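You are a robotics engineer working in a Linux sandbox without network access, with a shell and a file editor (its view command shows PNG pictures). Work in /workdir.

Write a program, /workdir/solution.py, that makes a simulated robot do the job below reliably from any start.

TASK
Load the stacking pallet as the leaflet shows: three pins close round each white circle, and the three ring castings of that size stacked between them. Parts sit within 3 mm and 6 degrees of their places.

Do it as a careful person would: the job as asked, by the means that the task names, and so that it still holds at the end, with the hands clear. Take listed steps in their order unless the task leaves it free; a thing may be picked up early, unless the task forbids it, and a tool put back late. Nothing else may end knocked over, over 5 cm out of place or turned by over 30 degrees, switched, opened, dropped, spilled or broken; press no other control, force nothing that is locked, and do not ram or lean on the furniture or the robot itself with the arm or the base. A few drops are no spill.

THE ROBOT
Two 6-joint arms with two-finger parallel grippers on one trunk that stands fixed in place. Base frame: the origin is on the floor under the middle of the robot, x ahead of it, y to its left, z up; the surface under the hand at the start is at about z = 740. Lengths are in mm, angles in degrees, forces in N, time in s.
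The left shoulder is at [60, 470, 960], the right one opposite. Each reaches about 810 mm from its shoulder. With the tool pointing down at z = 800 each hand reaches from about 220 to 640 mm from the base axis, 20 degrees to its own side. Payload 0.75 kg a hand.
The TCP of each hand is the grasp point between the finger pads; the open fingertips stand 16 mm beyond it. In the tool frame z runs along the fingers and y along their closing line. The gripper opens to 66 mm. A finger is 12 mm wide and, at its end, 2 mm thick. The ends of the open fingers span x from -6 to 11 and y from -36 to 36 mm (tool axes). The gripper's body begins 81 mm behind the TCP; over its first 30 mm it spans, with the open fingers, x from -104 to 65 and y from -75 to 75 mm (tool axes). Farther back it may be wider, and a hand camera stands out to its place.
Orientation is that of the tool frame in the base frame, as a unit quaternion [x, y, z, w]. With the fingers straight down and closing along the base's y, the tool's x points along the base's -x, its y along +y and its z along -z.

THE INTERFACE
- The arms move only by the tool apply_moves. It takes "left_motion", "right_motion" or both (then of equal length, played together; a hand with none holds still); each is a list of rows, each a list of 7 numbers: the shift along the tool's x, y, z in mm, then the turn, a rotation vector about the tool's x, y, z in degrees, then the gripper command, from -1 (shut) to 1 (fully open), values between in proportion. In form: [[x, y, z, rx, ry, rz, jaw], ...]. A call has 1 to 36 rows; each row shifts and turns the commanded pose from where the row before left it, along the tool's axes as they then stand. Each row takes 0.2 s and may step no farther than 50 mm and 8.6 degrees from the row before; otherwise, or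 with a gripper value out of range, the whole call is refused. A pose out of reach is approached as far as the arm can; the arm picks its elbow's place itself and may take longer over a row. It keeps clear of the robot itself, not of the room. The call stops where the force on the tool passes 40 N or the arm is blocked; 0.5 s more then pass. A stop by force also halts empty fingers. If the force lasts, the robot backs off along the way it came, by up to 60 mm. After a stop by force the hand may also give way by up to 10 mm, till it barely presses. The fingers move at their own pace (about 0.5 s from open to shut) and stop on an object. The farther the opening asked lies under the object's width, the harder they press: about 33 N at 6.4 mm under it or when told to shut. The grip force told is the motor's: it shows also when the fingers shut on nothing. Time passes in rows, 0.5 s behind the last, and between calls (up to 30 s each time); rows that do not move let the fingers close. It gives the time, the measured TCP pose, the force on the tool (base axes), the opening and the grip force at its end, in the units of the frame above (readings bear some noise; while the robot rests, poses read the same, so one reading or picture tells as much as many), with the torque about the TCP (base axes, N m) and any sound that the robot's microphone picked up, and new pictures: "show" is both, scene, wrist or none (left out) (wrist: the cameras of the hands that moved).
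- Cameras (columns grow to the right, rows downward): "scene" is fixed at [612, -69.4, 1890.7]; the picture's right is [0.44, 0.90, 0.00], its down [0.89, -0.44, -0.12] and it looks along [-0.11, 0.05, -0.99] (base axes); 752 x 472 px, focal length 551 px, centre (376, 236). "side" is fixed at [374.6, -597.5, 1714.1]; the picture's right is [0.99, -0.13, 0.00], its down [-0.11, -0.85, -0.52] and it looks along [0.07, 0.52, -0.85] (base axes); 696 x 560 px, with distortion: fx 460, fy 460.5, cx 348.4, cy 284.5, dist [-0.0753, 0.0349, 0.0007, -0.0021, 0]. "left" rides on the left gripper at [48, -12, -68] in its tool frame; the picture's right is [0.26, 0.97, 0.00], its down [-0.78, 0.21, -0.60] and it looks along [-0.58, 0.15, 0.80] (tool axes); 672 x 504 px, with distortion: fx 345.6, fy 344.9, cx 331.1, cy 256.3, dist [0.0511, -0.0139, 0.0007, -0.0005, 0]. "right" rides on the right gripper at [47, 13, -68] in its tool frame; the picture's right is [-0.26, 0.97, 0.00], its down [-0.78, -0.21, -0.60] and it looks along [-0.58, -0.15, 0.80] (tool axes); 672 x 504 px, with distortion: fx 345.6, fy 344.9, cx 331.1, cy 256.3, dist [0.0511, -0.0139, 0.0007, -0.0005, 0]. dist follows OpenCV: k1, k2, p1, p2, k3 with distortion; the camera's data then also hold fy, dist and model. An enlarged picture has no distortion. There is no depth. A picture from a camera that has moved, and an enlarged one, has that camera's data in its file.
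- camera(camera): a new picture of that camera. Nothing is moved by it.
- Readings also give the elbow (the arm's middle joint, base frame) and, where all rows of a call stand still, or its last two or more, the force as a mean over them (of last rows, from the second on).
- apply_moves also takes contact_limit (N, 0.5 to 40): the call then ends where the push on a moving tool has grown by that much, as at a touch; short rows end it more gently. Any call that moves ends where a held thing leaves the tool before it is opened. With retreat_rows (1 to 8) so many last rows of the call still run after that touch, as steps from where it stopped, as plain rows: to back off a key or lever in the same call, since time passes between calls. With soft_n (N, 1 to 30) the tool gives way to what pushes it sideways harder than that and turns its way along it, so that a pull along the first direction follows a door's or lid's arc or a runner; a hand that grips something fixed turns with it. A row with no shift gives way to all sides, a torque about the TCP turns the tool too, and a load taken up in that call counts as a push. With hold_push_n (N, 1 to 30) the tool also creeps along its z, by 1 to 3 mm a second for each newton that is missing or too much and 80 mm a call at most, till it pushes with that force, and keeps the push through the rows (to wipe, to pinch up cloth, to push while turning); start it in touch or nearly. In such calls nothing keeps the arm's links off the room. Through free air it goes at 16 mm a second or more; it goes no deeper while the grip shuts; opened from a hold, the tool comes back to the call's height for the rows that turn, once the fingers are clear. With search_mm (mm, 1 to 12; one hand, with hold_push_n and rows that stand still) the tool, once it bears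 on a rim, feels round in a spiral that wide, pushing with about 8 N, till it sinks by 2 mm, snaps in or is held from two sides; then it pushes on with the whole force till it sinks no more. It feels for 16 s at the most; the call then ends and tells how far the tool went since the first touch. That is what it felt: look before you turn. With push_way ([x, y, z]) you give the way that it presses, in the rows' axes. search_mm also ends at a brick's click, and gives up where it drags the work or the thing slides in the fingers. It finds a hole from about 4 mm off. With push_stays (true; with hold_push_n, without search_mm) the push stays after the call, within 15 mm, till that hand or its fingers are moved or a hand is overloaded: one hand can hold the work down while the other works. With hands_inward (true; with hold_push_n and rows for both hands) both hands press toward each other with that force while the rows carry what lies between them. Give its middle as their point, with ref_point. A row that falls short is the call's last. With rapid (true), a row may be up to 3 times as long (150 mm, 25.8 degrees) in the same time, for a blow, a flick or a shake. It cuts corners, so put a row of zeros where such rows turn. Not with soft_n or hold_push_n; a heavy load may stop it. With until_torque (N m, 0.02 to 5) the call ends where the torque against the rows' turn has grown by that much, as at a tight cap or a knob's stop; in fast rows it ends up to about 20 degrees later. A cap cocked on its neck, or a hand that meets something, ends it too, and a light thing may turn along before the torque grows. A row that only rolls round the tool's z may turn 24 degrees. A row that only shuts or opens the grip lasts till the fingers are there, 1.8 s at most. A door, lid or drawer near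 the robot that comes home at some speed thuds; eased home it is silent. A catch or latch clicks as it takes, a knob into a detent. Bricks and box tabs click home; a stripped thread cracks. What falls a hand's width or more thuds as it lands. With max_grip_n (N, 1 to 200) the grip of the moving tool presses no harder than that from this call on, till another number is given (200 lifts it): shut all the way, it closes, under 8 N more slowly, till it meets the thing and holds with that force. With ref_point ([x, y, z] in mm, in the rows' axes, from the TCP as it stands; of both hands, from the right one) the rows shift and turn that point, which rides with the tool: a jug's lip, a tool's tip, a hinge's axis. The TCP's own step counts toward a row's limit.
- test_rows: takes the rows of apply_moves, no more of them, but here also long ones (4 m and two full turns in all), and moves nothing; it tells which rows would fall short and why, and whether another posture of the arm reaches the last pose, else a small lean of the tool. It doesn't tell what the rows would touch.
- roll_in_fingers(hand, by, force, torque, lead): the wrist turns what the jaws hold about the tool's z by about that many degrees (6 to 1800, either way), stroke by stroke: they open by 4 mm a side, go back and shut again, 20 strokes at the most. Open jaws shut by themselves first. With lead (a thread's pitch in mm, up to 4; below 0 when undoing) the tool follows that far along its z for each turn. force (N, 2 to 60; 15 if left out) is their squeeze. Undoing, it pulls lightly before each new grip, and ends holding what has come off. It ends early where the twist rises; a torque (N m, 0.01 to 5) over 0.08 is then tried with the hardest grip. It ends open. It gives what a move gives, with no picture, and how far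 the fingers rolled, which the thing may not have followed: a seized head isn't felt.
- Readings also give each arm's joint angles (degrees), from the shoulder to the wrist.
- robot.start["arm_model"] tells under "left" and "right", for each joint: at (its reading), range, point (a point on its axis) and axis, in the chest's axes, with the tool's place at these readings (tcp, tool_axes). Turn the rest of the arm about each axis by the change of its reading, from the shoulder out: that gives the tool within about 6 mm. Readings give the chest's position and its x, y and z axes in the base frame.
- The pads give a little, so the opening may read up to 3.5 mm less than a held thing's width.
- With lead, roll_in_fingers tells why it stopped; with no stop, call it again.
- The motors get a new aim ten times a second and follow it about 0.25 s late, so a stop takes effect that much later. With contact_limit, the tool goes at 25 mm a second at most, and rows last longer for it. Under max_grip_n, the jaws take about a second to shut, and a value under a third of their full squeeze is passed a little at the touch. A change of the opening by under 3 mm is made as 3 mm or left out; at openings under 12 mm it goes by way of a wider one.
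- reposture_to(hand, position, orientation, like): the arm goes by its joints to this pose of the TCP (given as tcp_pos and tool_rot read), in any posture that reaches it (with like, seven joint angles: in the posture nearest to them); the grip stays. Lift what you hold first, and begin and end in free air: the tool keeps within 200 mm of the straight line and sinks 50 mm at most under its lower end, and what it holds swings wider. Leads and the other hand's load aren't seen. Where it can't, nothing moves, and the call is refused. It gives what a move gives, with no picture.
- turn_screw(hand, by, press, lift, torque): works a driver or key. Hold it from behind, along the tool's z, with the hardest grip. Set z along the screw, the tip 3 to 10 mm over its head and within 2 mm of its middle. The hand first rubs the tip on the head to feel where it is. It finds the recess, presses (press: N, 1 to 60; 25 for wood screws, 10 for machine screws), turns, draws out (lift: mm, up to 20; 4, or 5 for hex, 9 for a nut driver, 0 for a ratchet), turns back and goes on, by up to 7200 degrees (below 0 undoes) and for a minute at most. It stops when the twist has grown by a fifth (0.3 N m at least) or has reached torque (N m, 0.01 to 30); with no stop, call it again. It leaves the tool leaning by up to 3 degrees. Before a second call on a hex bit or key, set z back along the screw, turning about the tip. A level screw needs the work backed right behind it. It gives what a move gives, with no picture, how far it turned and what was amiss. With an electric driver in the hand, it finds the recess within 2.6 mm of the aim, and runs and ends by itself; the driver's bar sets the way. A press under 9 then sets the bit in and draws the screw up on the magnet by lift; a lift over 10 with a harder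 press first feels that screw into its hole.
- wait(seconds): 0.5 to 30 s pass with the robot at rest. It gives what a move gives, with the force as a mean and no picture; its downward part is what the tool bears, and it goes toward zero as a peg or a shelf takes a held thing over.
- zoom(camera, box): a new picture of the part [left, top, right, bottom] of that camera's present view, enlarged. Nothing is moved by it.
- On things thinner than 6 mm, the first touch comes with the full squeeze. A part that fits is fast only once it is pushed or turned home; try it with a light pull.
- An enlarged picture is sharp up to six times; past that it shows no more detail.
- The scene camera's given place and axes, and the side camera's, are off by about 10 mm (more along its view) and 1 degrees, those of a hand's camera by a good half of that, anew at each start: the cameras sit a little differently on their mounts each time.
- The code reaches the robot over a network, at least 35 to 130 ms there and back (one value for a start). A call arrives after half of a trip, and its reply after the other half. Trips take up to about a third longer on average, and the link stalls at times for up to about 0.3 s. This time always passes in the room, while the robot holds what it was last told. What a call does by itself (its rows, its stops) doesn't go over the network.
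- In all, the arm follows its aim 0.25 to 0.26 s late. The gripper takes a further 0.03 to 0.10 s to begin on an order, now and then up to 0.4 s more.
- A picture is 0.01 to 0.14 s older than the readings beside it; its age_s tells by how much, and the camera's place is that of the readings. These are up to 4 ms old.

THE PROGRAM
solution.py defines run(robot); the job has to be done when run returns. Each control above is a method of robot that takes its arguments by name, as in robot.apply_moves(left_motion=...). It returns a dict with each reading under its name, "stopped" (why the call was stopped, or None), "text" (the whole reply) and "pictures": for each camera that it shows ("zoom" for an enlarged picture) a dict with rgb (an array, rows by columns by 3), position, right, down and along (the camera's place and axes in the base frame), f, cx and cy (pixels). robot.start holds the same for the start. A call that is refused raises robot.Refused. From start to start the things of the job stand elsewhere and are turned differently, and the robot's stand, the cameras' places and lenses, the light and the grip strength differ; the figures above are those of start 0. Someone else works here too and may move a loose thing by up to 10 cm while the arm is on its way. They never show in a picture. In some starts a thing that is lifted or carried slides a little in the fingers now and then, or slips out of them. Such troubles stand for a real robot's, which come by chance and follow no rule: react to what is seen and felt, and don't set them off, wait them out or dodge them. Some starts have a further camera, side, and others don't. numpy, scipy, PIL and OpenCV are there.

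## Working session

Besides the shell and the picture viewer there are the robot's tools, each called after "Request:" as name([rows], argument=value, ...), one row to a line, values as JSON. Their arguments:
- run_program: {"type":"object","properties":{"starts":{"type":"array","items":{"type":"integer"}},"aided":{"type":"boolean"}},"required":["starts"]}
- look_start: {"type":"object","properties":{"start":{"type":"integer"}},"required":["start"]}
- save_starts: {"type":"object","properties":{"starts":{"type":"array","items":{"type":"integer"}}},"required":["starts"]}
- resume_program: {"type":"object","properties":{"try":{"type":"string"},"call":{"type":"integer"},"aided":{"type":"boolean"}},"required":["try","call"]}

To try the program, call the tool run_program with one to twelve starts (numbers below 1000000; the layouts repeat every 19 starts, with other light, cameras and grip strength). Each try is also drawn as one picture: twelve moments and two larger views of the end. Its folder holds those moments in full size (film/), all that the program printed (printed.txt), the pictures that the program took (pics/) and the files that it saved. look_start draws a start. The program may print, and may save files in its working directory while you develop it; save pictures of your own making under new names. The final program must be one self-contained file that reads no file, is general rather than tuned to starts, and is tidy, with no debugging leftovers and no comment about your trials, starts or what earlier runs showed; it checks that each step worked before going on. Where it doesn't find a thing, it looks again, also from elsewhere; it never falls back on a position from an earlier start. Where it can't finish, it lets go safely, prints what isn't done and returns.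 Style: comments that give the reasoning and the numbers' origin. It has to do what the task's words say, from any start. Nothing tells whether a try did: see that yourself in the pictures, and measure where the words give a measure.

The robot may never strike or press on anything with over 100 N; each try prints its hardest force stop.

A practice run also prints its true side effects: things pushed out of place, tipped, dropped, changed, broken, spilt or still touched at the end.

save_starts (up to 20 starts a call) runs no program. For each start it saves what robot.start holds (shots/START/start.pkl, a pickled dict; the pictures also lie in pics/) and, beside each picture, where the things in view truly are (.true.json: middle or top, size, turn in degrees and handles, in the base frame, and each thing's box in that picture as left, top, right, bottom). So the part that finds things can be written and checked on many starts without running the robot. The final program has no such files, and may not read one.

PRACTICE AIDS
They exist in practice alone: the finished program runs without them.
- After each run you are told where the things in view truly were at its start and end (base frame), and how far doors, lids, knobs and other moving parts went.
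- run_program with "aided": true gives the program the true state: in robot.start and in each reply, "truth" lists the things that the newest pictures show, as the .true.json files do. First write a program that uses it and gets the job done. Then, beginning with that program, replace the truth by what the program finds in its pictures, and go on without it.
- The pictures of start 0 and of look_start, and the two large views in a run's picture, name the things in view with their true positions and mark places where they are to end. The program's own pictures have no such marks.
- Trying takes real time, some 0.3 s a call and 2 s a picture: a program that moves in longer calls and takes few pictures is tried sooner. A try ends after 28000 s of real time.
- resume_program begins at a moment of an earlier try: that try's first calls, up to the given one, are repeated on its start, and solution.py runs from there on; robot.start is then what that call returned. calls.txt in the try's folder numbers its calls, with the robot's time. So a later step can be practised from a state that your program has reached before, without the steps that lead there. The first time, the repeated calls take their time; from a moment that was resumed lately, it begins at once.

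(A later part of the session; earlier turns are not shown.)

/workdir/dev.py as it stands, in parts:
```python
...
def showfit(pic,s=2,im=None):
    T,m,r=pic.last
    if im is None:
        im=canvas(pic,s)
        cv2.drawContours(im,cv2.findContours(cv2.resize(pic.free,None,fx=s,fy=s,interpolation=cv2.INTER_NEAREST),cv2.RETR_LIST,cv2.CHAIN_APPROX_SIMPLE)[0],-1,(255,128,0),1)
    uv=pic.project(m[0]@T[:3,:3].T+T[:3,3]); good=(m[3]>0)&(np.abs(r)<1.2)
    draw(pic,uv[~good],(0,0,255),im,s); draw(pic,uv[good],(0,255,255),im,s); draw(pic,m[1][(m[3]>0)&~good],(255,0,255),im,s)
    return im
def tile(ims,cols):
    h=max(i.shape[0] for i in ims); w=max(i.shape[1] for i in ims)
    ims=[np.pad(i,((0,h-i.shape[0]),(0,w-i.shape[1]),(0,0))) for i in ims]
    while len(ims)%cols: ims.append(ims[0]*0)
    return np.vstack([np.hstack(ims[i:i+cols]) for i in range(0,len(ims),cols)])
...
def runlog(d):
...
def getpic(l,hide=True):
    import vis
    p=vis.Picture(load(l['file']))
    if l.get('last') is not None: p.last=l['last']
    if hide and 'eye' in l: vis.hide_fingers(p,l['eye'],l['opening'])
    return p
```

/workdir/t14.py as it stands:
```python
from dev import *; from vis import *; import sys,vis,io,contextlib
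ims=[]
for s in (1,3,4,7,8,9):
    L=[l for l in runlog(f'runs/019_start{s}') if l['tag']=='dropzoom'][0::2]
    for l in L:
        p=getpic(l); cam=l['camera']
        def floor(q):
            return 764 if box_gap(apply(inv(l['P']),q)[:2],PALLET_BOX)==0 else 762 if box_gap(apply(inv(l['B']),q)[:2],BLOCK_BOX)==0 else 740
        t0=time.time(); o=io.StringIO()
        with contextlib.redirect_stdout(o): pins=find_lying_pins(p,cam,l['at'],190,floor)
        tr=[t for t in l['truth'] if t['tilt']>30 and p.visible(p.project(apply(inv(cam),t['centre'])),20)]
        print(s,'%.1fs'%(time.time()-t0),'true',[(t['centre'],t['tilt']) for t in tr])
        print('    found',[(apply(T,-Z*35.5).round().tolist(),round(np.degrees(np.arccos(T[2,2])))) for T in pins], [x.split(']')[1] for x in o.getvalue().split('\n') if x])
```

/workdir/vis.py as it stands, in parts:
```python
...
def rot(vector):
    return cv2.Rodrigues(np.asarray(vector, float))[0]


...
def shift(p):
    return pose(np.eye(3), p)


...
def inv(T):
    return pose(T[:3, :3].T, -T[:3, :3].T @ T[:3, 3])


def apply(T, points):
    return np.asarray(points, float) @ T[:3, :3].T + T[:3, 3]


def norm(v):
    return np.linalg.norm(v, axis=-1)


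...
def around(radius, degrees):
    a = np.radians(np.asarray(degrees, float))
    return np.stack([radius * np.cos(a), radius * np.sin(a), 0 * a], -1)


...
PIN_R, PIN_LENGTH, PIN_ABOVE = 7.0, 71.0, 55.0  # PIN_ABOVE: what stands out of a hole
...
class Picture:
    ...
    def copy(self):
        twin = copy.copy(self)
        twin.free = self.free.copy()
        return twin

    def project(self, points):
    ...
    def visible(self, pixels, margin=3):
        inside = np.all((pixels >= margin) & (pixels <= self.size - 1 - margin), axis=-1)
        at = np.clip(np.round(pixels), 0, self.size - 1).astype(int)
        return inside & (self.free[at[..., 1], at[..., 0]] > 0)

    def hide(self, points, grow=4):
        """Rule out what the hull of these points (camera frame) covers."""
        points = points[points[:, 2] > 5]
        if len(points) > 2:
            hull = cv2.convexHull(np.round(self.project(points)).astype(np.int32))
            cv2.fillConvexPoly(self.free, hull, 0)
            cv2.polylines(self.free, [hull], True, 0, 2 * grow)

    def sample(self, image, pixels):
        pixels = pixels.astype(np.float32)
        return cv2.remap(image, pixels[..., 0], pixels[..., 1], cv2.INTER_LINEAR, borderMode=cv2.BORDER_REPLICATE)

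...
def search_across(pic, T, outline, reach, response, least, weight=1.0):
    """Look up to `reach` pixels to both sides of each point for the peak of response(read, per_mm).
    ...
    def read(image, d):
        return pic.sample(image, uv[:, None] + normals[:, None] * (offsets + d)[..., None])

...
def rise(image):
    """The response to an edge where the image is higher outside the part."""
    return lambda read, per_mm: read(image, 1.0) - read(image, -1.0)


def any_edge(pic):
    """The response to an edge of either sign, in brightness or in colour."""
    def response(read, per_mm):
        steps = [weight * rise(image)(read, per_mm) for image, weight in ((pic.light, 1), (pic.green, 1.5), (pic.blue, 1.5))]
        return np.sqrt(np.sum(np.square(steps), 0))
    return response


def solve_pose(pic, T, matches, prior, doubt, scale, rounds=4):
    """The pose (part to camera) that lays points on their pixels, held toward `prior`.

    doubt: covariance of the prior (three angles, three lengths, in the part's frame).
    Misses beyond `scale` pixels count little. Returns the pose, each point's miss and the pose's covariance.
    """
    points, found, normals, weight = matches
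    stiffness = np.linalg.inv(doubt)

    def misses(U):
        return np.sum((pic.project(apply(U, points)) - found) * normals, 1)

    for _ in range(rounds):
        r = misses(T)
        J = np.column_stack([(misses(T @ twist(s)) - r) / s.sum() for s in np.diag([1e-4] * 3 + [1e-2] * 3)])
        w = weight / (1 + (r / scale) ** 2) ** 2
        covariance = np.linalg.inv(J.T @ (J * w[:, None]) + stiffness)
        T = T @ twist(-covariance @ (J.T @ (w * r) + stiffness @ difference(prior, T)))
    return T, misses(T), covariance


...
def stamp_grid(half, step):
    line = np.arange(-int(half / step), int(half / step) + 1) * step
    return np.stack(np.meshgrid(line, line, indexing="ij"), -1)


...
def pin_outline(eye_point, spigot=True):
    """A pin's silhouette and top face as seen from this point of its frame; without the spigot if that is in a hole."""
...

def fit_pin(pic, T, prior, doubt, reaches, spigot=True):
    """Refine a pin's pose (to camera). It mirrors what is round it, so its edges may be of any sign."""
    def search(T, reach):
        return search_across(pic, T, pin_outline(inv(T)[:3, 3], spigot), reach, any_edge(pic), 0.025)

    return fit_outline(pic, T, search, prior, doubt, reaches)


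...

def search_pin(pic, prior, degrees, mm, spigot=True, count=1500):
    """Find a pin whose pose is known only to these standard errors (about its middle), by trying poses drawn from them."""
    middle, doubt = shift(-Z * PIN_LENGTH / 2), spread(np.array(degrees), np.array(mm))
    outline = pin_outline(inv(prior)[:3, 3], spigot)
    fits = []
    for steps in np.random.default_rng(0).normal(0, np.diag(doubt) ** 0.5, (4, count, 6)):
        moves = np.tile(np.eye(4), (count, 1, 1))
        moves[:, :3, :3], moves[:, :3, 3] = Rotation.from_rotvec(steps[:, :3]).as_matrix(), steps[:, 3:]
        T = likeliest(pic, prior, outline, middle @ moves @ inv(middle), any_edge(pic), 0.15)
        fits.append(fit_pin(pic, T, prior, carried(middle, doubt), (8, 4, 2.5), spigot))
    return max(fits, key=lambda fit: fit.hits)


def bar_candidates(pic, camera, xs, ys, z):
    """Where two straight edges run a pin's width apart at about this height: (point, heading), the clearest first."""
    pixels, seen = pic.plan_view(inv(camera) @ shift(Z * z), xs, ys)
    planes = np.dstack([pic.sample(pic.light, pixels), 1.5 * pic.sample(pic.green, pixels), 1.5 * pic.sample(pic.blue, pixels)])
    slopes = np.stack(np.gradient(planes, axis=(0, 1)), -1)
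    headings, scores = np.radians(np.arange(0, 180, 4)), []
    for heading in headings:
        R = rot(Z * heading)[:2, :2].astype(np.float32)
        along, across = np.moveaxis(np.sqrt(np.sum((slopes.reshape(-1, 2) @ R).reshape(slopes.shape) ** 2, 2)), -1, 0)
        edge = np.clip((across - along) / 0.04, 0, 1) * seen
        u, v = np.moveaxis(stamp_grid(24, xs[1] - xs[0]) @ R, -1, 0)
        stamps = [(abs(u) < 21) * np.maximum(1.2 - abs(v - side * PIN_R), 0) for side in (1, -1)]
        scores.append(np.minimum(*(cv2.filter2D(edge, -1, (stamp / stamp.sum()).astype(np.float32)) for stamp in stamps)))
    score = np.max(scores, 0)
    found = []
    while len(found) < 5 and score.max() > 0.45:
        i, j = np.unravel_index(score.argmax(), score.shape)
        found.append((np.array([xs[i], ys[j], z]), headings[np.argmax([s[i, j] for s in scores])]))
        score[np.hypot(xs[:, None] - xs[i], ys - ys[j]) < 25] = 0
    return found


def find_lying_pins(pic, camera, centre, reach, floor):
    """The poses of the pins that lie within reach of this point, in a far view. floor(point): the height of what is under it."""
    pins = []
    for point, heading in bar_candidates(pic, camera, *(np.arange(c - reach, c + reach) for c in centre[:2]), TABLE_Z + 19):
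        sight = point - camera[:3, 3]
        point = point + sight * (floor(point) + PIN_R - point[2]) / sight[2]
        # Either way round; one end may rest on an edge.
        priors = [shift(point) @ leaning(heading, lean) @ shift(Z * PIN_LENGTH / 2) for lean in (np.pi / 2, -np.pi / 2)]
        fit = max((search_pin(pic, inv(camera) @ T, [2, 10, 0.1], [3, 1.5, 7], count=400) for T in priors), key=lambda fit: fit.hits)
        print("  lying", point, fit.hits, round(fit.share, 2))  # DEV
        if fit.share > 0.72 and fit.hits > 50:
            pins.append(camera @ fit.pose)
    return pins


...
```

View /workdir/v/a.png

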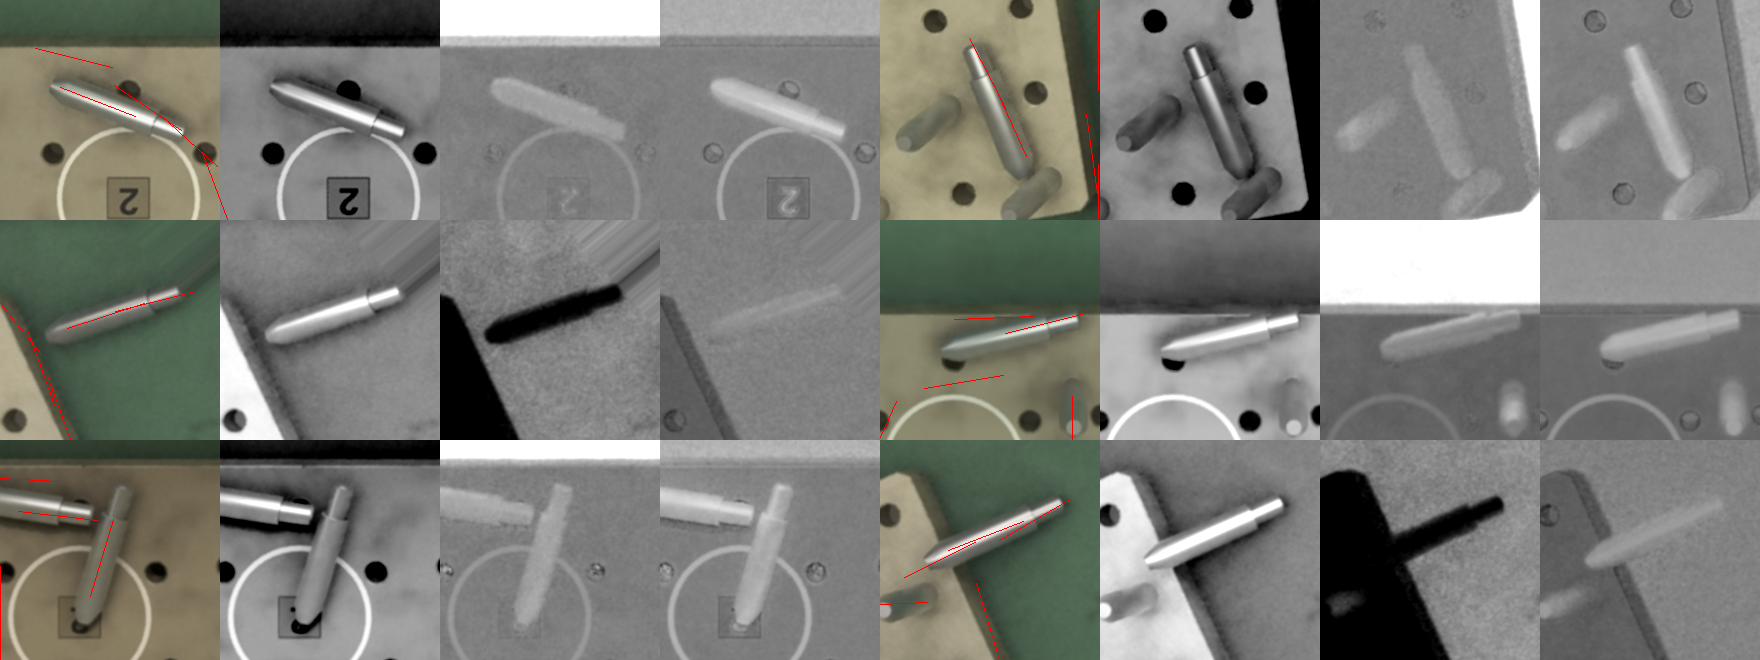

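```bash
cd /workdir && python3 - <<'EOF'
s=open('vis.py').read()
s=s.replace('''def solve_pose(''','''def grey_edge(pic):
    """The response to an edge with the green mat or a buff board outside of it and grey metal inside."""
    return lambda read, per_mm: np.maximum(rise(pic.green)(read, per_mm), -1.5 * rise(pic.blue)(read, per_mm))


def solve_pose(''')
s=s.replace('''def fit_pin(pic, T, prior, doubt, reaches, spigot=True):
    """Refine a pin's pose (to camera). It mirrors what is round it, so its edges may be of any sign."""
    def search(T, reach):
        return search_across(pic, T, pin_outline(inv(T)[:3, 3], spigot), reach, any_edge(pic), 0.025)
''','''def fit_pin(pic, T, prior, doubt, reaches, spigot=True, edge=any_edge):
    """Refine a pin's pose (to camera). Upright, it mirrors what is round it, so its edges may be of any sign."""
    def search(T, reach):
        return search_across(pic, T, pin_outline(inv(T)[:3, 3], spigot), reach, edge(pic), 0.025)
''')
s=s.replace("def search_pin(pic, prior, degrees, mm, spigot=True, count=1500):","def search_pin(pic, prior, degrees, mm, spigot=True, edge=grey_edge, count=1500):")
s=s.replace("middle @ moves @ inv(middle), any_edge(pic), 0.15)","middle @ moves @ inv(middle), edge(pic), 0.15)")
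s=s.replace("(8, 4, 2.5), spigot))","(8, 4, 2.5), spigot, edge))")
a=s.index("    planes = np.dstack([pic.sample(pic.light"); b=s.index("    score = np.max(scores, 0)")
s=s[:a]+'''    slopes = np.array([np.gradient(pic.sample(image, pixels)) for image in (pic.green, -1.5 * pic.blue)])
    headings, scores = np.radians(np.arange(0, 180, 4)), []
    for heading in headings:
        u, v = np.moveaxis(stamp_grid(24, 1.0) @ rot(Z * heading)[:2, :2], -1, 0)
        across = np.cos(heading) * slopes[:, 1] - np.sin(heading) * slopes[:, 0]
        sides = []
        for side in (1, -1):
            # As in grey_edge; a clear edge rises by 0.05 a millimetre.
            edge = np.clip((side * across).max(0) / 0.05, 0, 1) * seen
            stamp = (abs(u) < 21) * np.maximum(1.2 - abs(v - side * (PIN_R - 0.5)), 0)
            sides.append(cv2.filter2D(edge.astype(np.float32), -1, (stamp / stamp.sum()).astype(np.float32)))
        scores.append(np.minimum(*sides))
'''+s[b:]
s=s.replace('''        print("  lying", point, fit.hits''','''        print("  lying", point, fit.hits''').replace("score.max() > 0.45","score.max() > 0.3").replace("found.append((np.array([xs[i], ys[j], z])","print('  bar ] %.2f' % score.max())  # DEV\n        found.append((np.array([xs[i], ys[j], z])")
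open('vis.py','w').write(s)
EOF
python3 t14.py
```

```text
1 1.1s true [([474.0, -10.0, 771.0], 90)]
    found [] [' 0.57', ' 0.56', ' 0.42', ' 0.39', ' 0.38', ' 60 0.71', ' 59 0.7', ' 23 0.38', ' 34 0.4', ' 20 0.53']
1 1.1s true [([495.0, -18.0, 771.0], 90), ([383.0, 35.0, 747.0], 90)]
    found [([384.0, 39.0, 746.0], 100), ([384.0, 39.0, 746.0], 100), ([496.0, -15.0, 770.0], 101), ([495.0, -15.0, 771.0], 100)] [' 0.91', ' 0.58', ' 0.57', ' 0.57', ' 0.49', ' 84 1.0', ' 84 1.0', ' 75 0.89', ' 34 0.37', ' 76 0.9']
1 1.1s true [([495.0, -18.0, 771.0], 90)]
    found [([495.0, -15.0, 771.0], 103)] [' 0.72', ' 0.58', ' 0.51', ' 0.48', ' 0.46', ' 41 0.49', ' 41 0.45', ' 77 0.92', ' 39 0.43', ' 26 0.29']
1 1.1s true [([495.0, -18.0, 771.0], 90), ([499.0, -234.0, 769.0], 90)]
    found [] [' 0.58', ' 0.57', ' 0.51', ' 0.46', ' 0.45', ' 36 0.4', ' 28 0.31', ' 49 0.58', ' 35 0.38', ' 19 0.35']
1 1.1s true [([495.0, -18.0, 771.0], 90), ([498.0, -234.0, 769.0], 90)]
    found [] [' 0.60', ' 0.56', ' 0.50', ' 0.50', ' 0.47', ' 39 0.43', ' 30 0.33', ' 46 0.51', ' 43 0.51', ' 54 0.64']
1 1.1s true [([495.0, -18.0, 771.0], 90), ([383.0, 35.0, 747.0], 90)]
    found [([384.0, 39.0, 746.0], 99), ([496.0, -15.0, 770.0], 102), ([384.0, 39.0, 746.0], 73)] [' 0.89', ' 0.56', ' 0.56', ' 0.54', ' 0.49', ' 84 1.0', ' 76 0.9', ' 83 0.91', ' 25 0.31', ' 23 0.27']
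1 1.1s true [([498.0, -234.0, 769.0], 90)]
    found [] [' 0.58', ' 0.55', ' 0.51', ' 0.50', ' 0.47', ' 37 0.41', ' 46 0.51', ' 34 0.37', ' 31 0.34', ' 43 0.47']
1 1.1s true [([498.0, -234.0, 769.0], 90)]
    found [] [' 0.88', ' 0.85', ' 0.71', ' 0.54', ' 0.50', ' 37 0.41', ' 43 0.47', ' 35 0.5', ' 36 0.51', ' 40 0.48']
3 1.1s true [([310.0, -241.0, 758.0], 66)]
    found [([302.0, -242.0, 747.0], 89), ([302.0, -243.0, 746.0], 89), ([302.0, -241.0, 749.0], 94)] [' 0.91', ' 0.59', ' 0.49', ' 0.43', ' 0.41', ' 79 0.94', ' 79 0.94', ' 77 0.92', ' 31 0.34', ' 35 0.38']
3 1.1s true []
    found [] [' 0.57', ' 0.55', ' 0.53', ' 0.53', ' 0.52', ' 25 0.27', ' 23 0.27', ' 28 0.31', ' 27 0.32', ' 26 0.31']
3 1.1s true [([309.0, -241.0, 758.0], 67)]
    found [([301.0, -242.0, 747.0], 91), ([301.0, -243.0, 745.0], 89), ([301.0, -241.0, 749.0], 93)] [' 0.93', ' 0.59', ' 0.57', ' 0.37', ' 0.34', ' 78 0.93', ' 78 0.93', ' 77 0.92', ' 40 0.48', ' 37 0.44']
3 1.1s true [([287.0, -231.0, 747.0], 90)]
    found [([279.0, -231.0, 746.0], 99), ([280.0, -233.0, 743.0], 104), ([279.0, -229.0, 748.0], 96)] [' 0.95', ' 0.56', ' 0.54', ' 0.39', ' 0.33', ' 68 0.81', ' 68 0.81', ' 68 0.86', ' 37 0.44', ' 39 0.46']
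3 1.2s true [([287.0, -231.0, 747.0], 90)]
    found [([279.0, -230.0, 746.0], 96), ([280.0, -233.0, 743.0], 103), ([279.0, -229.0, 748.0], 95)] [' 0.95', ' 0.61', ' 0.47', ' 0.35', ' 0.31', ' 66 0.9', ' 64 0.83', ' 66 0.93', ' 24 0.26', ' 23 0.27']
4 1.2s true []
    found [] [' 0.42', ' 0.41', ' 0.33', ' 0.32', ' 0.30', ' 30 0.33', ' 21 0.23', ' 26 0.29', ' 18 0.21', ' 19 0.23']
4 1.1s true []
    found [] [' 0.76', ' 0.72', ' 0.70', ' 0.66', ' 0.49', ' 23 0.25', ' 23 0.25', ' 22 0.26', ' 23 0.27', ' 27 0.32']
4 1.0s true []
    found [] [' 0.49', ' 0.39', ' 0.36', ' 0.32', ' 34 0.4', ' 18 0.2', ' 33 0.36', ' 15 0.16']
4 1.1s true []
    found [] [' 0.52', ' 0.50', ' 0.47', ' 0.46', ' 0.43', ' 19 0.23', ' 16 0.18', ' 14 0.17', ' 17 0.19', ' 24 0.26']
4 1.1s true [([452.0, 23.0, 771.0], 90)]
    found [([455.0, 32.0, 769.0], 100), ([454.0, 32.0, 770.0], 101)] [' 0.57', ' 0.56', ' 0.48', ' 0.39', ' 0.38', ' 77 0.92', ' 76 0.9', ' 29 0.32', ' 35 0.42', ' 31 0.37']
7 1.2s true []
    found [] [' 0.38', ' 0.34', ' 0.33', ' 0.32', ' 0.31', ' 30 0.33', ' 23 0.27', ' 7 0.08', ' 12 0.14', ' 8 0.1']
7 1.1s true []
    found [] [' 0.63', ' 0.53', ' 0.49', ' 0.48', ' 0.47', ' 32 0.38', ' 20 0.22', ' 32 0.44', ' 39 0.46', ' 37 0.47']
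7 1.1s true [([484.0, -51.0, 771.0], 90)]
    found [([487.0, -55.0, 770.0], 93), ([486.0, -55.0, 772.0], 93)] [' 0.55', ' 0.39', ' 0.37', ' 0.36', ' 0.34', ' 72 0.86', ' 27 0.3', ' 73 0.87', ' 35 0.38', ' 43 0.51']
7 1.1s true [([487.0, -43.0, 771.0], 90), ([462.0, -83.0, 771.0], 90)]
    found [([464.0, -87.0, 771.0], 97), ([489.0, -47.0, 770.0], 93), ([464.0, -87.0, 772.0], 97), ([489.0, -46.0, 772.0], 93)] [' 0.82', ' 0.54', ' 0.52', ' 0.48', ' 0.44', ' 84 1.0', ' 78 0.93', ' 84 1.0', ' 50 0.6', ' 78 0.93']
7 1.1s true []
    found [] [' 0.55', ' 0.54', ' 0.53', ' 0.51', ' 0.50', ' 37 0.41', ' 32 0.35', ' 37 0.44', ' 29 0.34', ' 31 0.37']
8 0.8s true []
    found [] [' 0.36', ' 0.32', ' 20 0.22', ' 23 0.25']
8 1.1s true []
    found [] [' 0.53', ' 0.51', ' 0.47', ' 0.38', ' 0.36', ' 31 0.39', ' 34 0.4', ' 22 0.49', ' 30 0.33', ' 25 0.27']
8 1.1s true []
    found [] [' 0.47', ' 0.45', ' 0.44', ' 0.34', ' 0.32', ' 22 0.24', ' 39 0.44', ' 19 0.23', ' 25 0.36', ' 30 0.45']
9 1.1s true []
    found [] [' 0.54', ' 0.41', ' 0.40', ' 0.38', ' 0.38', ' 34 0.4', ' 38 0.45', ' 36 0.4', ' 52 0.62', ' 46 0.51']
9 1.1s true []
    found [] [' 0.45', ' 0.42', ' 0.41', ' 0.40', ' 0.38', ' 36 0.4', ' 29 0.35', ' 49 0.58', ' 60 0.71', ' 28 0.51']
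9 1.2s true []
    found [] [' 0.55', ' 0.47', ' 0.46', ' 0.43', ' 0.42', ' 34 0.37', ' 37 0.41', ' 30 0.33', ' 17 0.29', ' 34 0.4']
9 1.1s true []
    found [] [' 0.54', ' 0.54', ' 0.48', ' 0.45', ' 0.43', ' 32 0.38', ' 39 0.43', ' 29 0.32', ' 38 0.45', ' 38 0.42']
9 1.1s true []
    found [] [' 0.54', ' 0.53', ' 0.49', ' 0.48', ' 0.47', ' 35 0.38', ' 33 0.39', ' 30 0.33', ' 35 0.42', ' 26 0.29']
```

```bash
cd /workdir && python3 - <<'EOF'
s=open('vis.py').read()
s=s.replace("np.gradient(pic.sample(image, pixels))","np.gradient(cv2.GaussianBlur(pic.sample(image, pixels), (0, 0), 1.5))")
s=s.replace("rises by 0.05 a millimetre","rises by 0.02 a millimetre").replace("max(0) / 0.05, 0, 1)","max(0) / 0.02, 0, 1)").replace("(PIN_R - 0.5)","(PIN_R - 1)")
s=s.replace("len(found) < 5 and score.max() > 0.3","len(found) < 10 and score.max() > 0.4")
s=s.replace('''        if fit.share > 0.72 and fit.hits > 50:
            pins.append(camera @ fit.pose)''','''        T = camera @ fit.pose
        if fit.share > 0.72 and fit.hits > 50 and all(norm((T - U)[:3, 3]) > 25 for U in pins):
            pins.append(T)''')
open('vis.py','w').write(s)
EOF
python3 t14.py | cut -c1-330 | head -48
```

```text
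1 1.2s true [([474.0, -10.0, 771.0], 90)]
    found [([473.0, -7.0, 771.0], 105)] [' 0.98', ' 0.95', ' 0.55', ' 0.51', ' 0.45', ' 0.44', ' 0.42', ' 68 0.81', ' 52 0.62', ' 32 0.38', ' 24 0.26', ' 23 0.27', ' 8 0.13', ' 34 0.37']
1 1.6s true [([495.0, -18.0, 771.0], 90), ([383.0, 35.0, 747.0], 90)]
    found [([384.0, 39.0, 746.0], 100), ([496.0, -15.0, 769.0], 101)] [' 1.00', ' 0.98', ' 0.93', ' 0.78', ' 0.78', ' 0.73', ' 0.70', ' 0.64', ' 0.63', ' 0.62', ' 84 1.0', ' 76 0.9', ' 75 0.89', ' 44 0.48', ' 74 0.88', ' 74 0.88', ' 23 0.26', ' 42 0.46', ' 26 0.39', ' 24 0.29']
1 1.6s true [([495.0, -18.0, 771.0], 90)]
    found [([495.0, -14.0, 773.0], 103)] [' 0.95', ' 0.92', ' 0.69', ' 0.69', ' 0.62', ' 0.60', ' 0.59', ' 0.58', ' 0.57', ' 0.56', ' 40 0.44', ' 77 0.92', ' 36 0.43', ' 40 0.44', ' 40 0.48', ' 23 0.25', ' 23 0.27', ' 32 0.38', ' 22 0.26', ' 35 0.42']
1 1.7s true [([495.0, -18.0, 771.0], 90), ([499.0, -234.0, 769.0], 90)]
    found [([500.0, -230.0, 766.0], 98)] [' 0.99', ' 0.95', ' 0.86', ' 0.79', ' 0.71', ' 0.69', ' 0.66', ' 0.66', ' 0.64', ' 0.62', ' 61 0.73', ' 35 0.38', ' 18 0.2', ' 59 0.7', ' 45 0.49', ' 46 0.51', ' 40 0.44', ' 40 0.48', ' 24 0.29', ' 33 0.36']
1 1.7s true [([495.0, -18.0, 771.0], 90), ([498.0, -234.0, 769.0], 90)]
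    found [([499.0, -231.0, 766.0], 99)] [' 0.99', ' 0.93', ' 0.81', ' 0.80', ' 0.70', ' 0.68', ' 0.66', ' 0.64', ' 0.63', ' 0.62', ' 64 0.76', ' 40 0.44', ' 57 0.68', ' 29 0.32', ' 46 0.51', ' 44 0.48', ' 49 0.54', ' 42 0.5', ' 38 0.45', ' 30 0.36']
1 1.7s true [([495.0, -18.0, 771.0], 90), ([383.0, 35.0, 747.0], 90)]
    found [([384.0, 39.0, 745.0], 99), ([496.0, -15.0, 770.0], 98)] [' 1.00', ' 0.97', ' 0.81', ' 0.77', ' 0.73', ' 0.71', ' 0.67', ' 0.60', ' 0.60', ' 0.59', ' 84 1.0', ' 70 0.83', ' 52 0.62', ' 67 0.8', ' 32 0.4', ' 40 0.48', ' 45 0.54', ' 38 0.42', ' 36 0.43', ' 25 0.3']
1 1.7s true [([498.0, -234.0, 769.0], 90)]
    found [] [' 0.98', ' 0.95', ' 0.82', ' 0.69', ' 0.69', ' 0.68', ' 0.65', ' 0.64', ' 0.64', ' 0.62', ' 56 0.67', ' 38 0.42', ' 54 0.64', ' 44 0.48', ' 44 0.48', ' 39 0.43', ' 33 0.36', ' 35 0.42', ' 38 0.42', ' 27 0.32']
1 1.7s true [([498.0, -234.0, 769.0], 90)]
    found [] [' 1.00', ' 0.99', ' 0.99', ' 0.93', ' 0.76', ' 0.74', ' 0.74', ' 0.69', ' 0.68', ' 0.67', ' 41 0.49', ' 43 0.47', ' 54 0.64', ' 38 0.42', ' 36 0.5', ' 60 0.71', ' 33 0.39', ' 51 0.61', ' 39 0.43', ' 46 0.55']
3 1.6s true [([310.0, -241.0, 758.0], 66)]
    found [([302.0, -242.0, 748.0], 89)] [' 1.00', ' 0.95', ' 0.59', ' 0.58', ' 0.54', ' 0.54', ' 0.53', ' 0.48', ' 0.48', ' 0.45', ' 79 0.94', ' 79 0.94', ' 36 0.43', ' 33 0.36', ' 30 0.36', ' 16 0.18', ' 18 0.21', ' 31 0.34', ' 38 0.42', ' 27 0.32']
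3 1.6s true []
    found [] [' 0.75', ' 0.73', ' 0.72', ' 0.69', ' 0.69', ' 0.66', ' 0.65', ' 0.61', ' 0.56', ' 0.55', ' 25 0.27', ' 24 0.26', ' 21 0.23', ' 26 0.29', ' 29 0.32', ' 23 0.25', ' 19 0.44', ' 23 0.25', ' 18 0.42', ' 29 0.32']
3 1.6s true [([309.0, -241.0, 758.0], 67)]
    found [([301.0, -242.0, 747.0], 91)] [' 1.00', ' 0.95', ' 0.62', ' 0.55', ' 0.52', ' 0.49', ' 0.49', ' 0.45', ' 0.42', ' 0.42', ' 78 0.93', ' 78 0.93', ' 34 0.4', ' 28 0.33', ' 19 0.23', ' 36 0.4', ' 34 0.37', ' 29 0.35', ' 31 0.37', ' 17 0.19']
3 1.6s true [([287.0, -231.0, 747.0], 90)]
    found [([279.0, -231.0, 746.0], 100)] [' 1.00', ' 0.82', ' 0.69', ' 0.54', ' 0.52', ' 0.48', ' 0.43', ' 0.43', ' 0.43', ' 69 0.82', ' 63 0.75', ' 39 0.56', ' 36 0.43', ' 36 0.4', ' 18 0.2', ' 13 0.14', ' 31 0.34', ' 15 0.18']
3 1.4s true [([287.0, -231.0, 747.0], 90)]
    found [([279.0, -230.0, 746.0], 96)] [' 1.00', ' 0.82', ' 0.57', ' 0.56', ' 0.46', ' 0.46', ' 0.42', ' 0.42', ' 66 0.9', ' 64 0.76', ' 27 0.32', ' 38 0.63', ' 24 0.29', ' 31 0.37', ' 16 0.19', ' 12 0.13']
4 1.6s true []
    found [] [' 0.68', ' 0.59', ' 0.55', ' 0.52', ' 0.52', ' 0.50', ' 0.46', ' 0.45', ' 0.44', ' 0.44', ' 32 0.38', ' 19 0.23', ' 27 0.32', ' 12 0.13', ' 15 0.16', ' 18 0.21', ' 30 0.36', ' 13 0.14', ' 18 0.2', ' 18 0.21']
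4 1.6s true []
    found [] [' 1.00', ' 1.00', ' 1.00', ' 0.99', ' 0.93', ' 0.69', ' 0.62', ' 0.55', ' 0.50', ' 0.46', ' 23 0.25', ' 23 0.25', ' 23 0.25', ' 23 0.27', ' 22 0.26', ' 24 0.26', ' 22 0.26', ' 34 0.4', ' 32 0.35', ' 28 0.33']
4 1.6s true []
    found [] [' 0.80', ' 0.58', ' 0.54', ' 0.53', ' 0.52', ' 0.51', ' 0.51', ' 0.51', ' 0.46', ' 0.43', ' 27 0.3', ' 19 0.23', ' 32 0.38', ' 9 0.1', ' 32 0.38', ' 21 0.25', ' 12 0.14', ' 17 0.2', ' 23 0.27', ' 16 0.18']
4 1.5s true []
    found [] [' 0.79', ' 0.74', ' 0.71', ' 0.65', ' 0.60', ' 0.56', ' 0.55', ' 0.52', ' 0.42', ' 0.41', ' 19 0.23', ' 15 0.18', ' 20 0.22', ' 16 0.18', ' 30 0.33', ' 32 0.38', ' 21 0.23', ' 33 0.36', ' 30 0.36', ' 16 0.2']
4 1.5s true [([452.0, 23.0, 771.0], 90)]
    found [([454.0, 32.0, 770.0], 100)] [' 0.98', ' 0.93', ' 0.75', ' 0.59', ' 0.59', ' 0.58', ' 0.56', ' 0.56', ' 0.54', ' 0.52', ' 77 0.92', ' 77 0.92', ' 35 0.38', ' 34 0.37', ' 31 0.37', ' 24 0.29', ' 33 0.39', ' 15 0.18', ' 22 0.26', ' 22 0.26']
7 1.5s true []
    found [] [' 0.57', ' 0.52', ' 0.49', ' 0.47', ' 0.45', ' 0.45', ' 0.44', ' 0.42', ' 0.42', ' 0.42', ' 38 0.45', ' 34 0.41', ' 5 0.06', ' 8 0.1', ' 5 0.06', ' 25 0.27', ' 12 0.13', ' 11 0.13', ' 20 0.22', ' 15 0.16']
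7 1.5s true []
    found [] [' 0.89', ' 0.77', ' 0.71', ' 0.69', ' 0.65', ' 0.64', ' 0.64', ' 0.63', ' 0.63', ' 0.61', ' 26 0.31', ' 21 0.24', ' 44 0.52', ' 43 0.47', ' 39 0.46', ' 34 0.37', ' 33 0.45', ' 25 0.37', ' 47 0.56', ' 29 0.35']
7 1.5s true [([484.0, -51.0, 771.0], 90)]
    found [([487.0, -55.0, 771.0], 93)] [' 0.84', ' 0.69', ' 0.62', ' 0.62', ' 0.55', ' 0.49', ' 0.49', ' 0.47', ' 0.45', ' 0.45', ' 71 0.85', ' 73 0.87', ' 43 0.51', ' 35 0.38', ' 22 0.26', ' 5 0.06', ' 21 0.25', ' 13 0.14', ' 7 0.08', ' 11 0.13']
7 1.5s true [([487.0, -43.0, 771.0], 90), ([462.0, -83.0, 771.0], 90)]
    found [([464.0, -87.0, 771.0], 97), ([489.0, -47.0, 770.0], 92)] [' 1.00', ' 0.85', ' 0.82', ' 0.79', ' 0.76', ' 0.74', ' 0.73', ' 0.69', ' 0.69', ' 0.62', ' 84 1.0', ' 78 0.93', ' 60 0.71', ' 22 0.28', ' 23 0.33', ' 34 0.4', ' 23 0.27', ' 24 0.29', ' 23 0.27', ' 56 0.62']
7 1.5s true []
    found [] [' 0.73', ' 0.71', ' 0.70', ' 0.70', ' 0.64', ' 0.64', ' 0.63', ' 0.61', ' 0.61', ' 0.59', ' 43 0.51', ' 39 0.46', ' 28 0.33', ' 38 0.45', ' 27 0.33', ' 26 0.31', ' 22 0.24', ' 29 0.35', ' 25 0.3', ' 32 0.38']
8 1.5s true []
    found [] [' 0.57', ' 0.55', ' 0.50', ' 0.50', ' 0.46', ' 0.45', ' 0.44', ' 0.44', ' 0.43', ' 0.41', ' 15 0.18', ' 27 0.32', ' 17 0.19', ' 19 0.21', ' 22 0.26', ' 12 0.14', ' 28 0.33', ' 26 0.31', ' 16 0.19', ' 16 0.18']
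```

```bash
cd /workdir && cat > t16.py <<'EOF'
from dev import *; from vis import *; import sys,vis
rng=np.random.default_rng(1); ims=[]; res={0:[],1:[]}
piece=np.vstack([around(8,np.arange(16)*22.5)-Z*z for z in (0,55)])
for s in (1,3,4,7,8,9):
    L=runlog(f'runs/019_start{s}'); st=None; done=set()
    for l in L:
        if l['tag']=='dropfar': st=l; continue
        if st is None or l['tag'] not in('block','pallet') or l.get('part'): continue
        cam=l['tool']@inv(l['eye']); p0=getpic(l)
        known=np.array([p for n,p in st['things'] if n=='pin']).reshape(-1,3)
        tr=[np.array(t['centre'])+Z*35.5 for t in st['truth'] if t['tilt']<5]
        if l['tag']=='block' and len(known):
            dd=[min([k-t for t in tr],key=norm) for k in known]; off=np.median(dd,0)*[1,1,0]
        else: off=np.zeros(3)
        for t in tr:
            if len(known) and norm(known-t-off).min()<9: continue
            uv=p0.project(apply(inv(cam),np.array([t,t-Z*50])))
            if not p0.visible(uv).all() or (tuple(t),l['key']) in done or sum(d[0]==tuple(t) for d in done)>1: continue
            done.add((tuple(t),l['key']))
            p=p0.copy()
            for u in tr:
                if u is not t: p.hide(apply(inv(cam)@shift(u+off),piece))
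            near=np.r_[t[:2]+rng.uniform(-25,25,2),826]
            out=''
            for k,e in enumerate((any_edge,grey_edge)):
                t0=time.time(); f=search_pin(p,inv(cam)@shift(near),[1,1,0.1],[20,20,9],False,e); T=cam@f.pose
                out+=' | %2d %.2f %s'%(f.hits,f.share,T[:3,3]-t-off); res[k].append(norm(T[:3,3]-t-off)<9)
                if k==0: ims.append(cv2.resize(showfit(p,1),None,fx=.5,fy=.5,interpolation=cv2.INTER_AREA))
            # nothing there
            q=p.copy(); q.hide(apply(inv(cam)@shift(t+off),piece),12)
            fs=[search_pin(q,inv(cam)@shift(near),[1,1,0.1],[20,20,9],False,e) for e in (any_edge,grey_edge)]
            print(s,l['tag'],t,out,'  none',[(f.hits,round(f.share,2)) for f in fs],'%.1f'%(time.time()-t0))
print({k:(np.mean(v),len(v)) for k,v in res.items()})
cv2.imwrite('v/a.png',tile(ims[:20],5))
EOF
python3 t16.py
```

```text
1 block [ 537.  -211.   816.5]  | 60 0.92 [0.12 0.67 0.3 ] | 21 0.30 [-3.66  0.2  -1.93]   none [(24, np.float64(0.38)), (20, np.float64(0.33))] 0.2
1 block [ 536.  -211.   816.5]  | 52 0.74 [-0.83  1.32  0.61] | 28 0.40 [-2.17  1.35 15.33]   none [(17, np.float64(0.25)), (9, np.float64(0.17))] 0.2
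1 block [ 499.  -261.   816.5]  | 52 0.95 [ 1.12 -0.48 -1.6 ] | 32 0.59 [13.47 -6.19 -9.48]   none [(27, np.float64(0.39)), (9, np.float64(0.19))] 0.2
1 pallet [ 535.  -211.   816.5]  | 46 0.66 [ 2.85 27.54  8.53] | 23 0.53 [ 2.67 -0.85  3.82]   none [(29, np.float64(0.41)), (19, np.float64(0.4))] 0.2
1 block [ 499.  -261.   816.5]  | 51 1.00 [ 2.13 -2.96 -3.88] | 33 0.66 [ 16.56 -17.43 -16.24]   none [(16, np.float64(0.53)), (8, np.float64(0.25))] 0.2
1 pallet [ 535.  -211.   816.5]  | 42 0.60 [13.2   9.05  3.14] | 25 0.60 [0.87 2.35 4.36]   none [(30, np.float64(0.43)), (20, np.float64(0.43))] 0.2
1 block [ 506.  -306.   816.5]  | 58 0.95 [ 3.13  1.5  -3.29] | 27 0.43 [ 13.64   8.67 -12.01]   none [(21, np.float64(0.3)), (12, np.float64(0.24))] 0.2
3 block [ 354.  -270.   832.5]  | 30 0.70 [  2.46  -2.21 -16.04] | 17 0.25 [ 3.1  31.23  0.05]   none [(24, np.float64(0.39)), (17, np.float64(0.25))] 0.2
3 block [ 358.  -317.   816.5]  | 52 0.90 [ 2.44 -2.48 -1.9 ] | 30 0.43 [-57.32 -11.16   3.24]   none [(33, np.float64(0.47)), (30, np.float64(0.43))] 0.2
3 block [ 358.  -317.   816.5]  | 48 0.92 [ 0.06  0.12 -0.66] | 11 0.17 [-13.73  -1.15   6.97]   none [(10, np.float64(0.27)), (7, np.float64(0.18))] 0.2
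3 block [ 357.  -316.   816.5]  | 48 0.96 [ 4.14 -7.46 -2.66] | 17 0.36 [ 3.72 -7.64 -2.3 ]   none [(18, np.float64(0.26)), (10, np.float64(0.14))] 0.2
3 pallet [461.   12.  819.5]  | 68 0.97 [-8.54  4.26 -2.47] | 33 0.52 [-21.73   9.64  -3.87]   none [(31, np.float64(0.48)), (33, np.float64(0.52))] 0.2
3 block [ 357.  -316.   816.5]  | 52 1.00 [ 3.64 -5.15 -3.1 ] | 18 0.35 [ 0.4  -2.75 -0.64]   none [(16, np.float64(0.23)), (8, np.float64(0.2))] 0.2
4 pallet [ 506.  -222.   816.5]  | 62 0.89 [ 3.41  6.43 -1.29] | 49 0.70 [ 2.89  8.1  -0.58]   none [(33, np.float64(0.47)), (17, np.float64(0.27))] 0.2
4 pallet [ 493.  -264.   816.5]  | 53 0.76 [ 2.75  4.57 -1.79] | 44 0.70 [ 3.11  4.77 10.78]   none [(31, np.float64(0.44)), (21, np.float64(0.52))] 0.2
4 block [ 456.  -175.   834.5]  | 62 0.89 [ 0.49  6.14 -0.24] | 37 0.53 [ 1.23  7.07 -1.24]   none [(24, np.float64(0.34)), (9, np.float64(0.32))] 0.2
4 block [ 456.  -175.   834.5]  | 30 0.43 [-17.2   -2.89   8.13] | 32 0.46 [ -5.51  21.76 -18.51]   none [(17, np.float64(0.24)), (16, np.float64(0.23))] 0.2
4 pallet [ 506.  -222.   816.5]  | 61 0.87 [ 2.75  7.43 -0.83] | 47 0.67 [ 1.59 11.64  0.49]   none [(32, np.float64(0.46)), (17, np.float64(0.24))] 0.2
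4 pallet [ 493.  -264.   816.5]  | 49 0.73 [ 3.97 -1.17 -3.18] | 43 0.63 [ 4.34 -2.47 -2.99]   none [(17, np.float64(0.63)), (10, np.float64(0.29))] 0.2
4 pallet [ 479.  -306.   816.5]  | 30 0.55 [  5.2  -44.62  33.87] | 25 0.53 [  3.8  -27.66  29.04]   none [(30, np.float64(0.61)), (19, np.float64(0.42))] 0.2
4 pallet [ 479.  -306.   816.5]  | 25 0.64 [24.77 14.57 31.82] | 19 0.47 [ 2.72  5.96 30.18]   none [(25, np.float64(0.62)), (8, np.float64(0.16))] 0.2
4 pallet [480.   54.  834.5]  | 57 0.81 [-10.62 -49.98 -16.79] | 47 0.67 [-10.54 -50.   -17.3 ]   none [(57, np.float64(0.81)), (47, np.float64(0.67))] 0.2
4 block [480.   54.  834.5]  | 56 0.89 [-0.27 -8.61  2.48] | 44 0.70 [ 4.49 13.75  0.24]   none [(33, np.float64(0.47)), (18, np.float64(0.29))] 0.2
4 pallet [ 492.  -264.   816.5]  | 25 0.40 [-0.06  5.87 11.35] | 13 0.21 [10.06 -1.39 10.63]   none [(32, np.float64(0.51)), (9, np.float64(0.23))] 0.2
4 pallet [570.  112.  819.5]  | 59 0.84 [ 2.08 10.53 -0.45] | 53 0.76 [ 2.64 10.98 -0.69]   none [(42, np.float64(0.6)), (32, np.float64(0.46))] 0.2
4 pallet [570.  112.  819.5]  | 58 0.83 [1.45 8.37 0.39] | 50 0.71 [ 2.52 10.35 -0.36]   none [(19, np.float64(0.27)), (11, np.float64(0.23))] 0.2
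7 block [ 400.  -281.   816.5]  | 48 0.86 [ 1.53 -0.97 -3.42] | 15 0.23 [ 4.03 54.91 -5.49]   none [(27, np.float64(0.39)), (15, np.float64(0.23))] 0.2
7 block [ 400.  -281.   816.5]  | 48 0.74 [ 1.22  1.17 -2.56] | 35 0.54 [ 2.55  1.01 -4.16]   none [(27, np.float64(0.39)), (15, np.float64(0.29))] 0.2
7 block [ 399.  -280.   816.5]  | 58 0.94 [-1.6   1.68 -0.3 ] | 42 0.68 [-1.43 -0.07  0.61]   none [(31, np.float64(0.46)), (24, np.float64(0.34))] 0.2
7 block [ 449.  -365.   816.5]  | 39 0.56 [27.24  0.66 -7.61] | 28 0.74 [20.73 15.81  5.33]   none [(39, np.float64(0.56)), (24, np.float64(0.77))] 0.2
7 block [ 449.  -365.   816.5]  | 50 0.86 [-0.68  0.12  0.36] | 42 0.72 [-0.66  0.04  0.29]   none [(28, np.float64(0.41)), (9, np.float64(0.13))] 0.2
8 block [ 374.  -196.   816.5]  | 54 0.95 [ 2.93  0.14 -2.73] | 10 0.21 [36.43  4.35 15.73]   none [(17, np.float64(0.24)), (10, np.float64(0.34))] 0.2
8 block [ 374.  -196.   816.5]  | 55 0.98 [-1.67 -0.26 -1.38] | 39 0.70 [-1.58  0.05 -1.46]   none [(16, np.float64(0.34)), (15, np.float64(0.47))] 0.2
8 block [ 355.  -256.   816.5]  | 66 0.94 [-1.79  4.52 -3.24] | 20 0.29 [-14.36  -3.74 -13.91]   none [(14, np.float64(0.2)), (13, np.float64(0.27))] 0.2
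8 block [ 372.  -197.   816.5]  | 58 1.00 [-1.46  1.4  -2.27] | 43 0.74 [-1.33  1.44 -2.09]   none [(20, np.float64(0.32)), (16, np.float64(0.25))] 0.2
8 block [ 372.  -197.   816.5]  | 48 0.98 [-2.72  0.64 -1.33] | 37 0.74 [-2.52  0.42 -1.25]   none [(6, np.float64(0.3)), (6, np.float64(0.15))] 0.2
8 block [ 355.  -256.   816.5]  | 63 0.90 [ 1.09 -1.48 -3.79] | 26 0.46 [-19.49  -0.08  11.56]   none [(13, np.float64(0.19)), (23, np.float64(0.56))] 0.2
8 block [ 353.  -256.   816.5]  | 64 0.91 [ 2.29  0.35 -3.19] | 31 0.44 [ 5.29 -1.73 -5.6 ]   none [(15, np.float64(0.21)), (12, np.float64(0.28))] 0.2
8 block [ 392.  -235.   816.5]  | 65 0.93 [ 2.86  0.97 -2.66] | 24 0.34 [ 6.89 -0.34 -5.01]   none [(13, np.float64(0.21)), (11, np.float64(0.23))] 0.2
8 block [ 392.  -235.   816.5]  | 49 0.86 [-0.9   0.73 -1.2 ] | 23 0.34 [41.91 59.99 15.24]   none [(24, np.float64(0.35)), (23, np.float64(0.34))] 0.2
9 block [ 319.  -163.   816.5]  | 48 0.98 [-0.13  0.56  0.57] | 32 0.73 [ -6.02 -17.09   0.21]   none [(28, np.float64(0.47)), (22, np.float64(0.96))] 0.2
9 block [ 460.  -121.   834.5]  | 61 0.87 [ 4.84  1.33 -1.81] | 45 0.64 [32.69 10.3  -8.23]   none [(45, np.float64(0.64)), (30, np.float64(0.43))] 0.2
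9 block [ 376.  -166.   832.5]  | 55 0.79 [ 0.63  0.26 -0.12] | 47 0.67 [ 1.29  0.16 -0.69]   none [(31, np.float64(0.44)), (13, np.float64(0.33))] 0.2
9 block [ 376.  -166.   832.5]  | 63 0.90 [ 0.89 -1.11 -0.73] | 59 0.84 [-0.47 -0.78 -0.17]   none [(23, np.float64(0.33)), (12, np.float64(0.32))] 0.2
9 block [ 375.  -166.   832.5]  | 64 0.91 [ 2.14 -1.29 -0.94] | 63 0.90 [ 1.15 -0.93 -0.47]   none [(18, np.float64(0.28)), (16, np.float64(0.24))] 0.2
9 block [ 390.  -228.   816.5]  | 66 0.94 [ 1.69  0.2  -0.38] | 60 0.86 [ 1.66  0.26 -0.46]   none [(22, np.float64(0.42)), (15, np.float64(0.28))] 0.2
{0: (np.float64(0.7608695652173914), 46), 1: (np.float64(0.43478260869565216), 46)}
```

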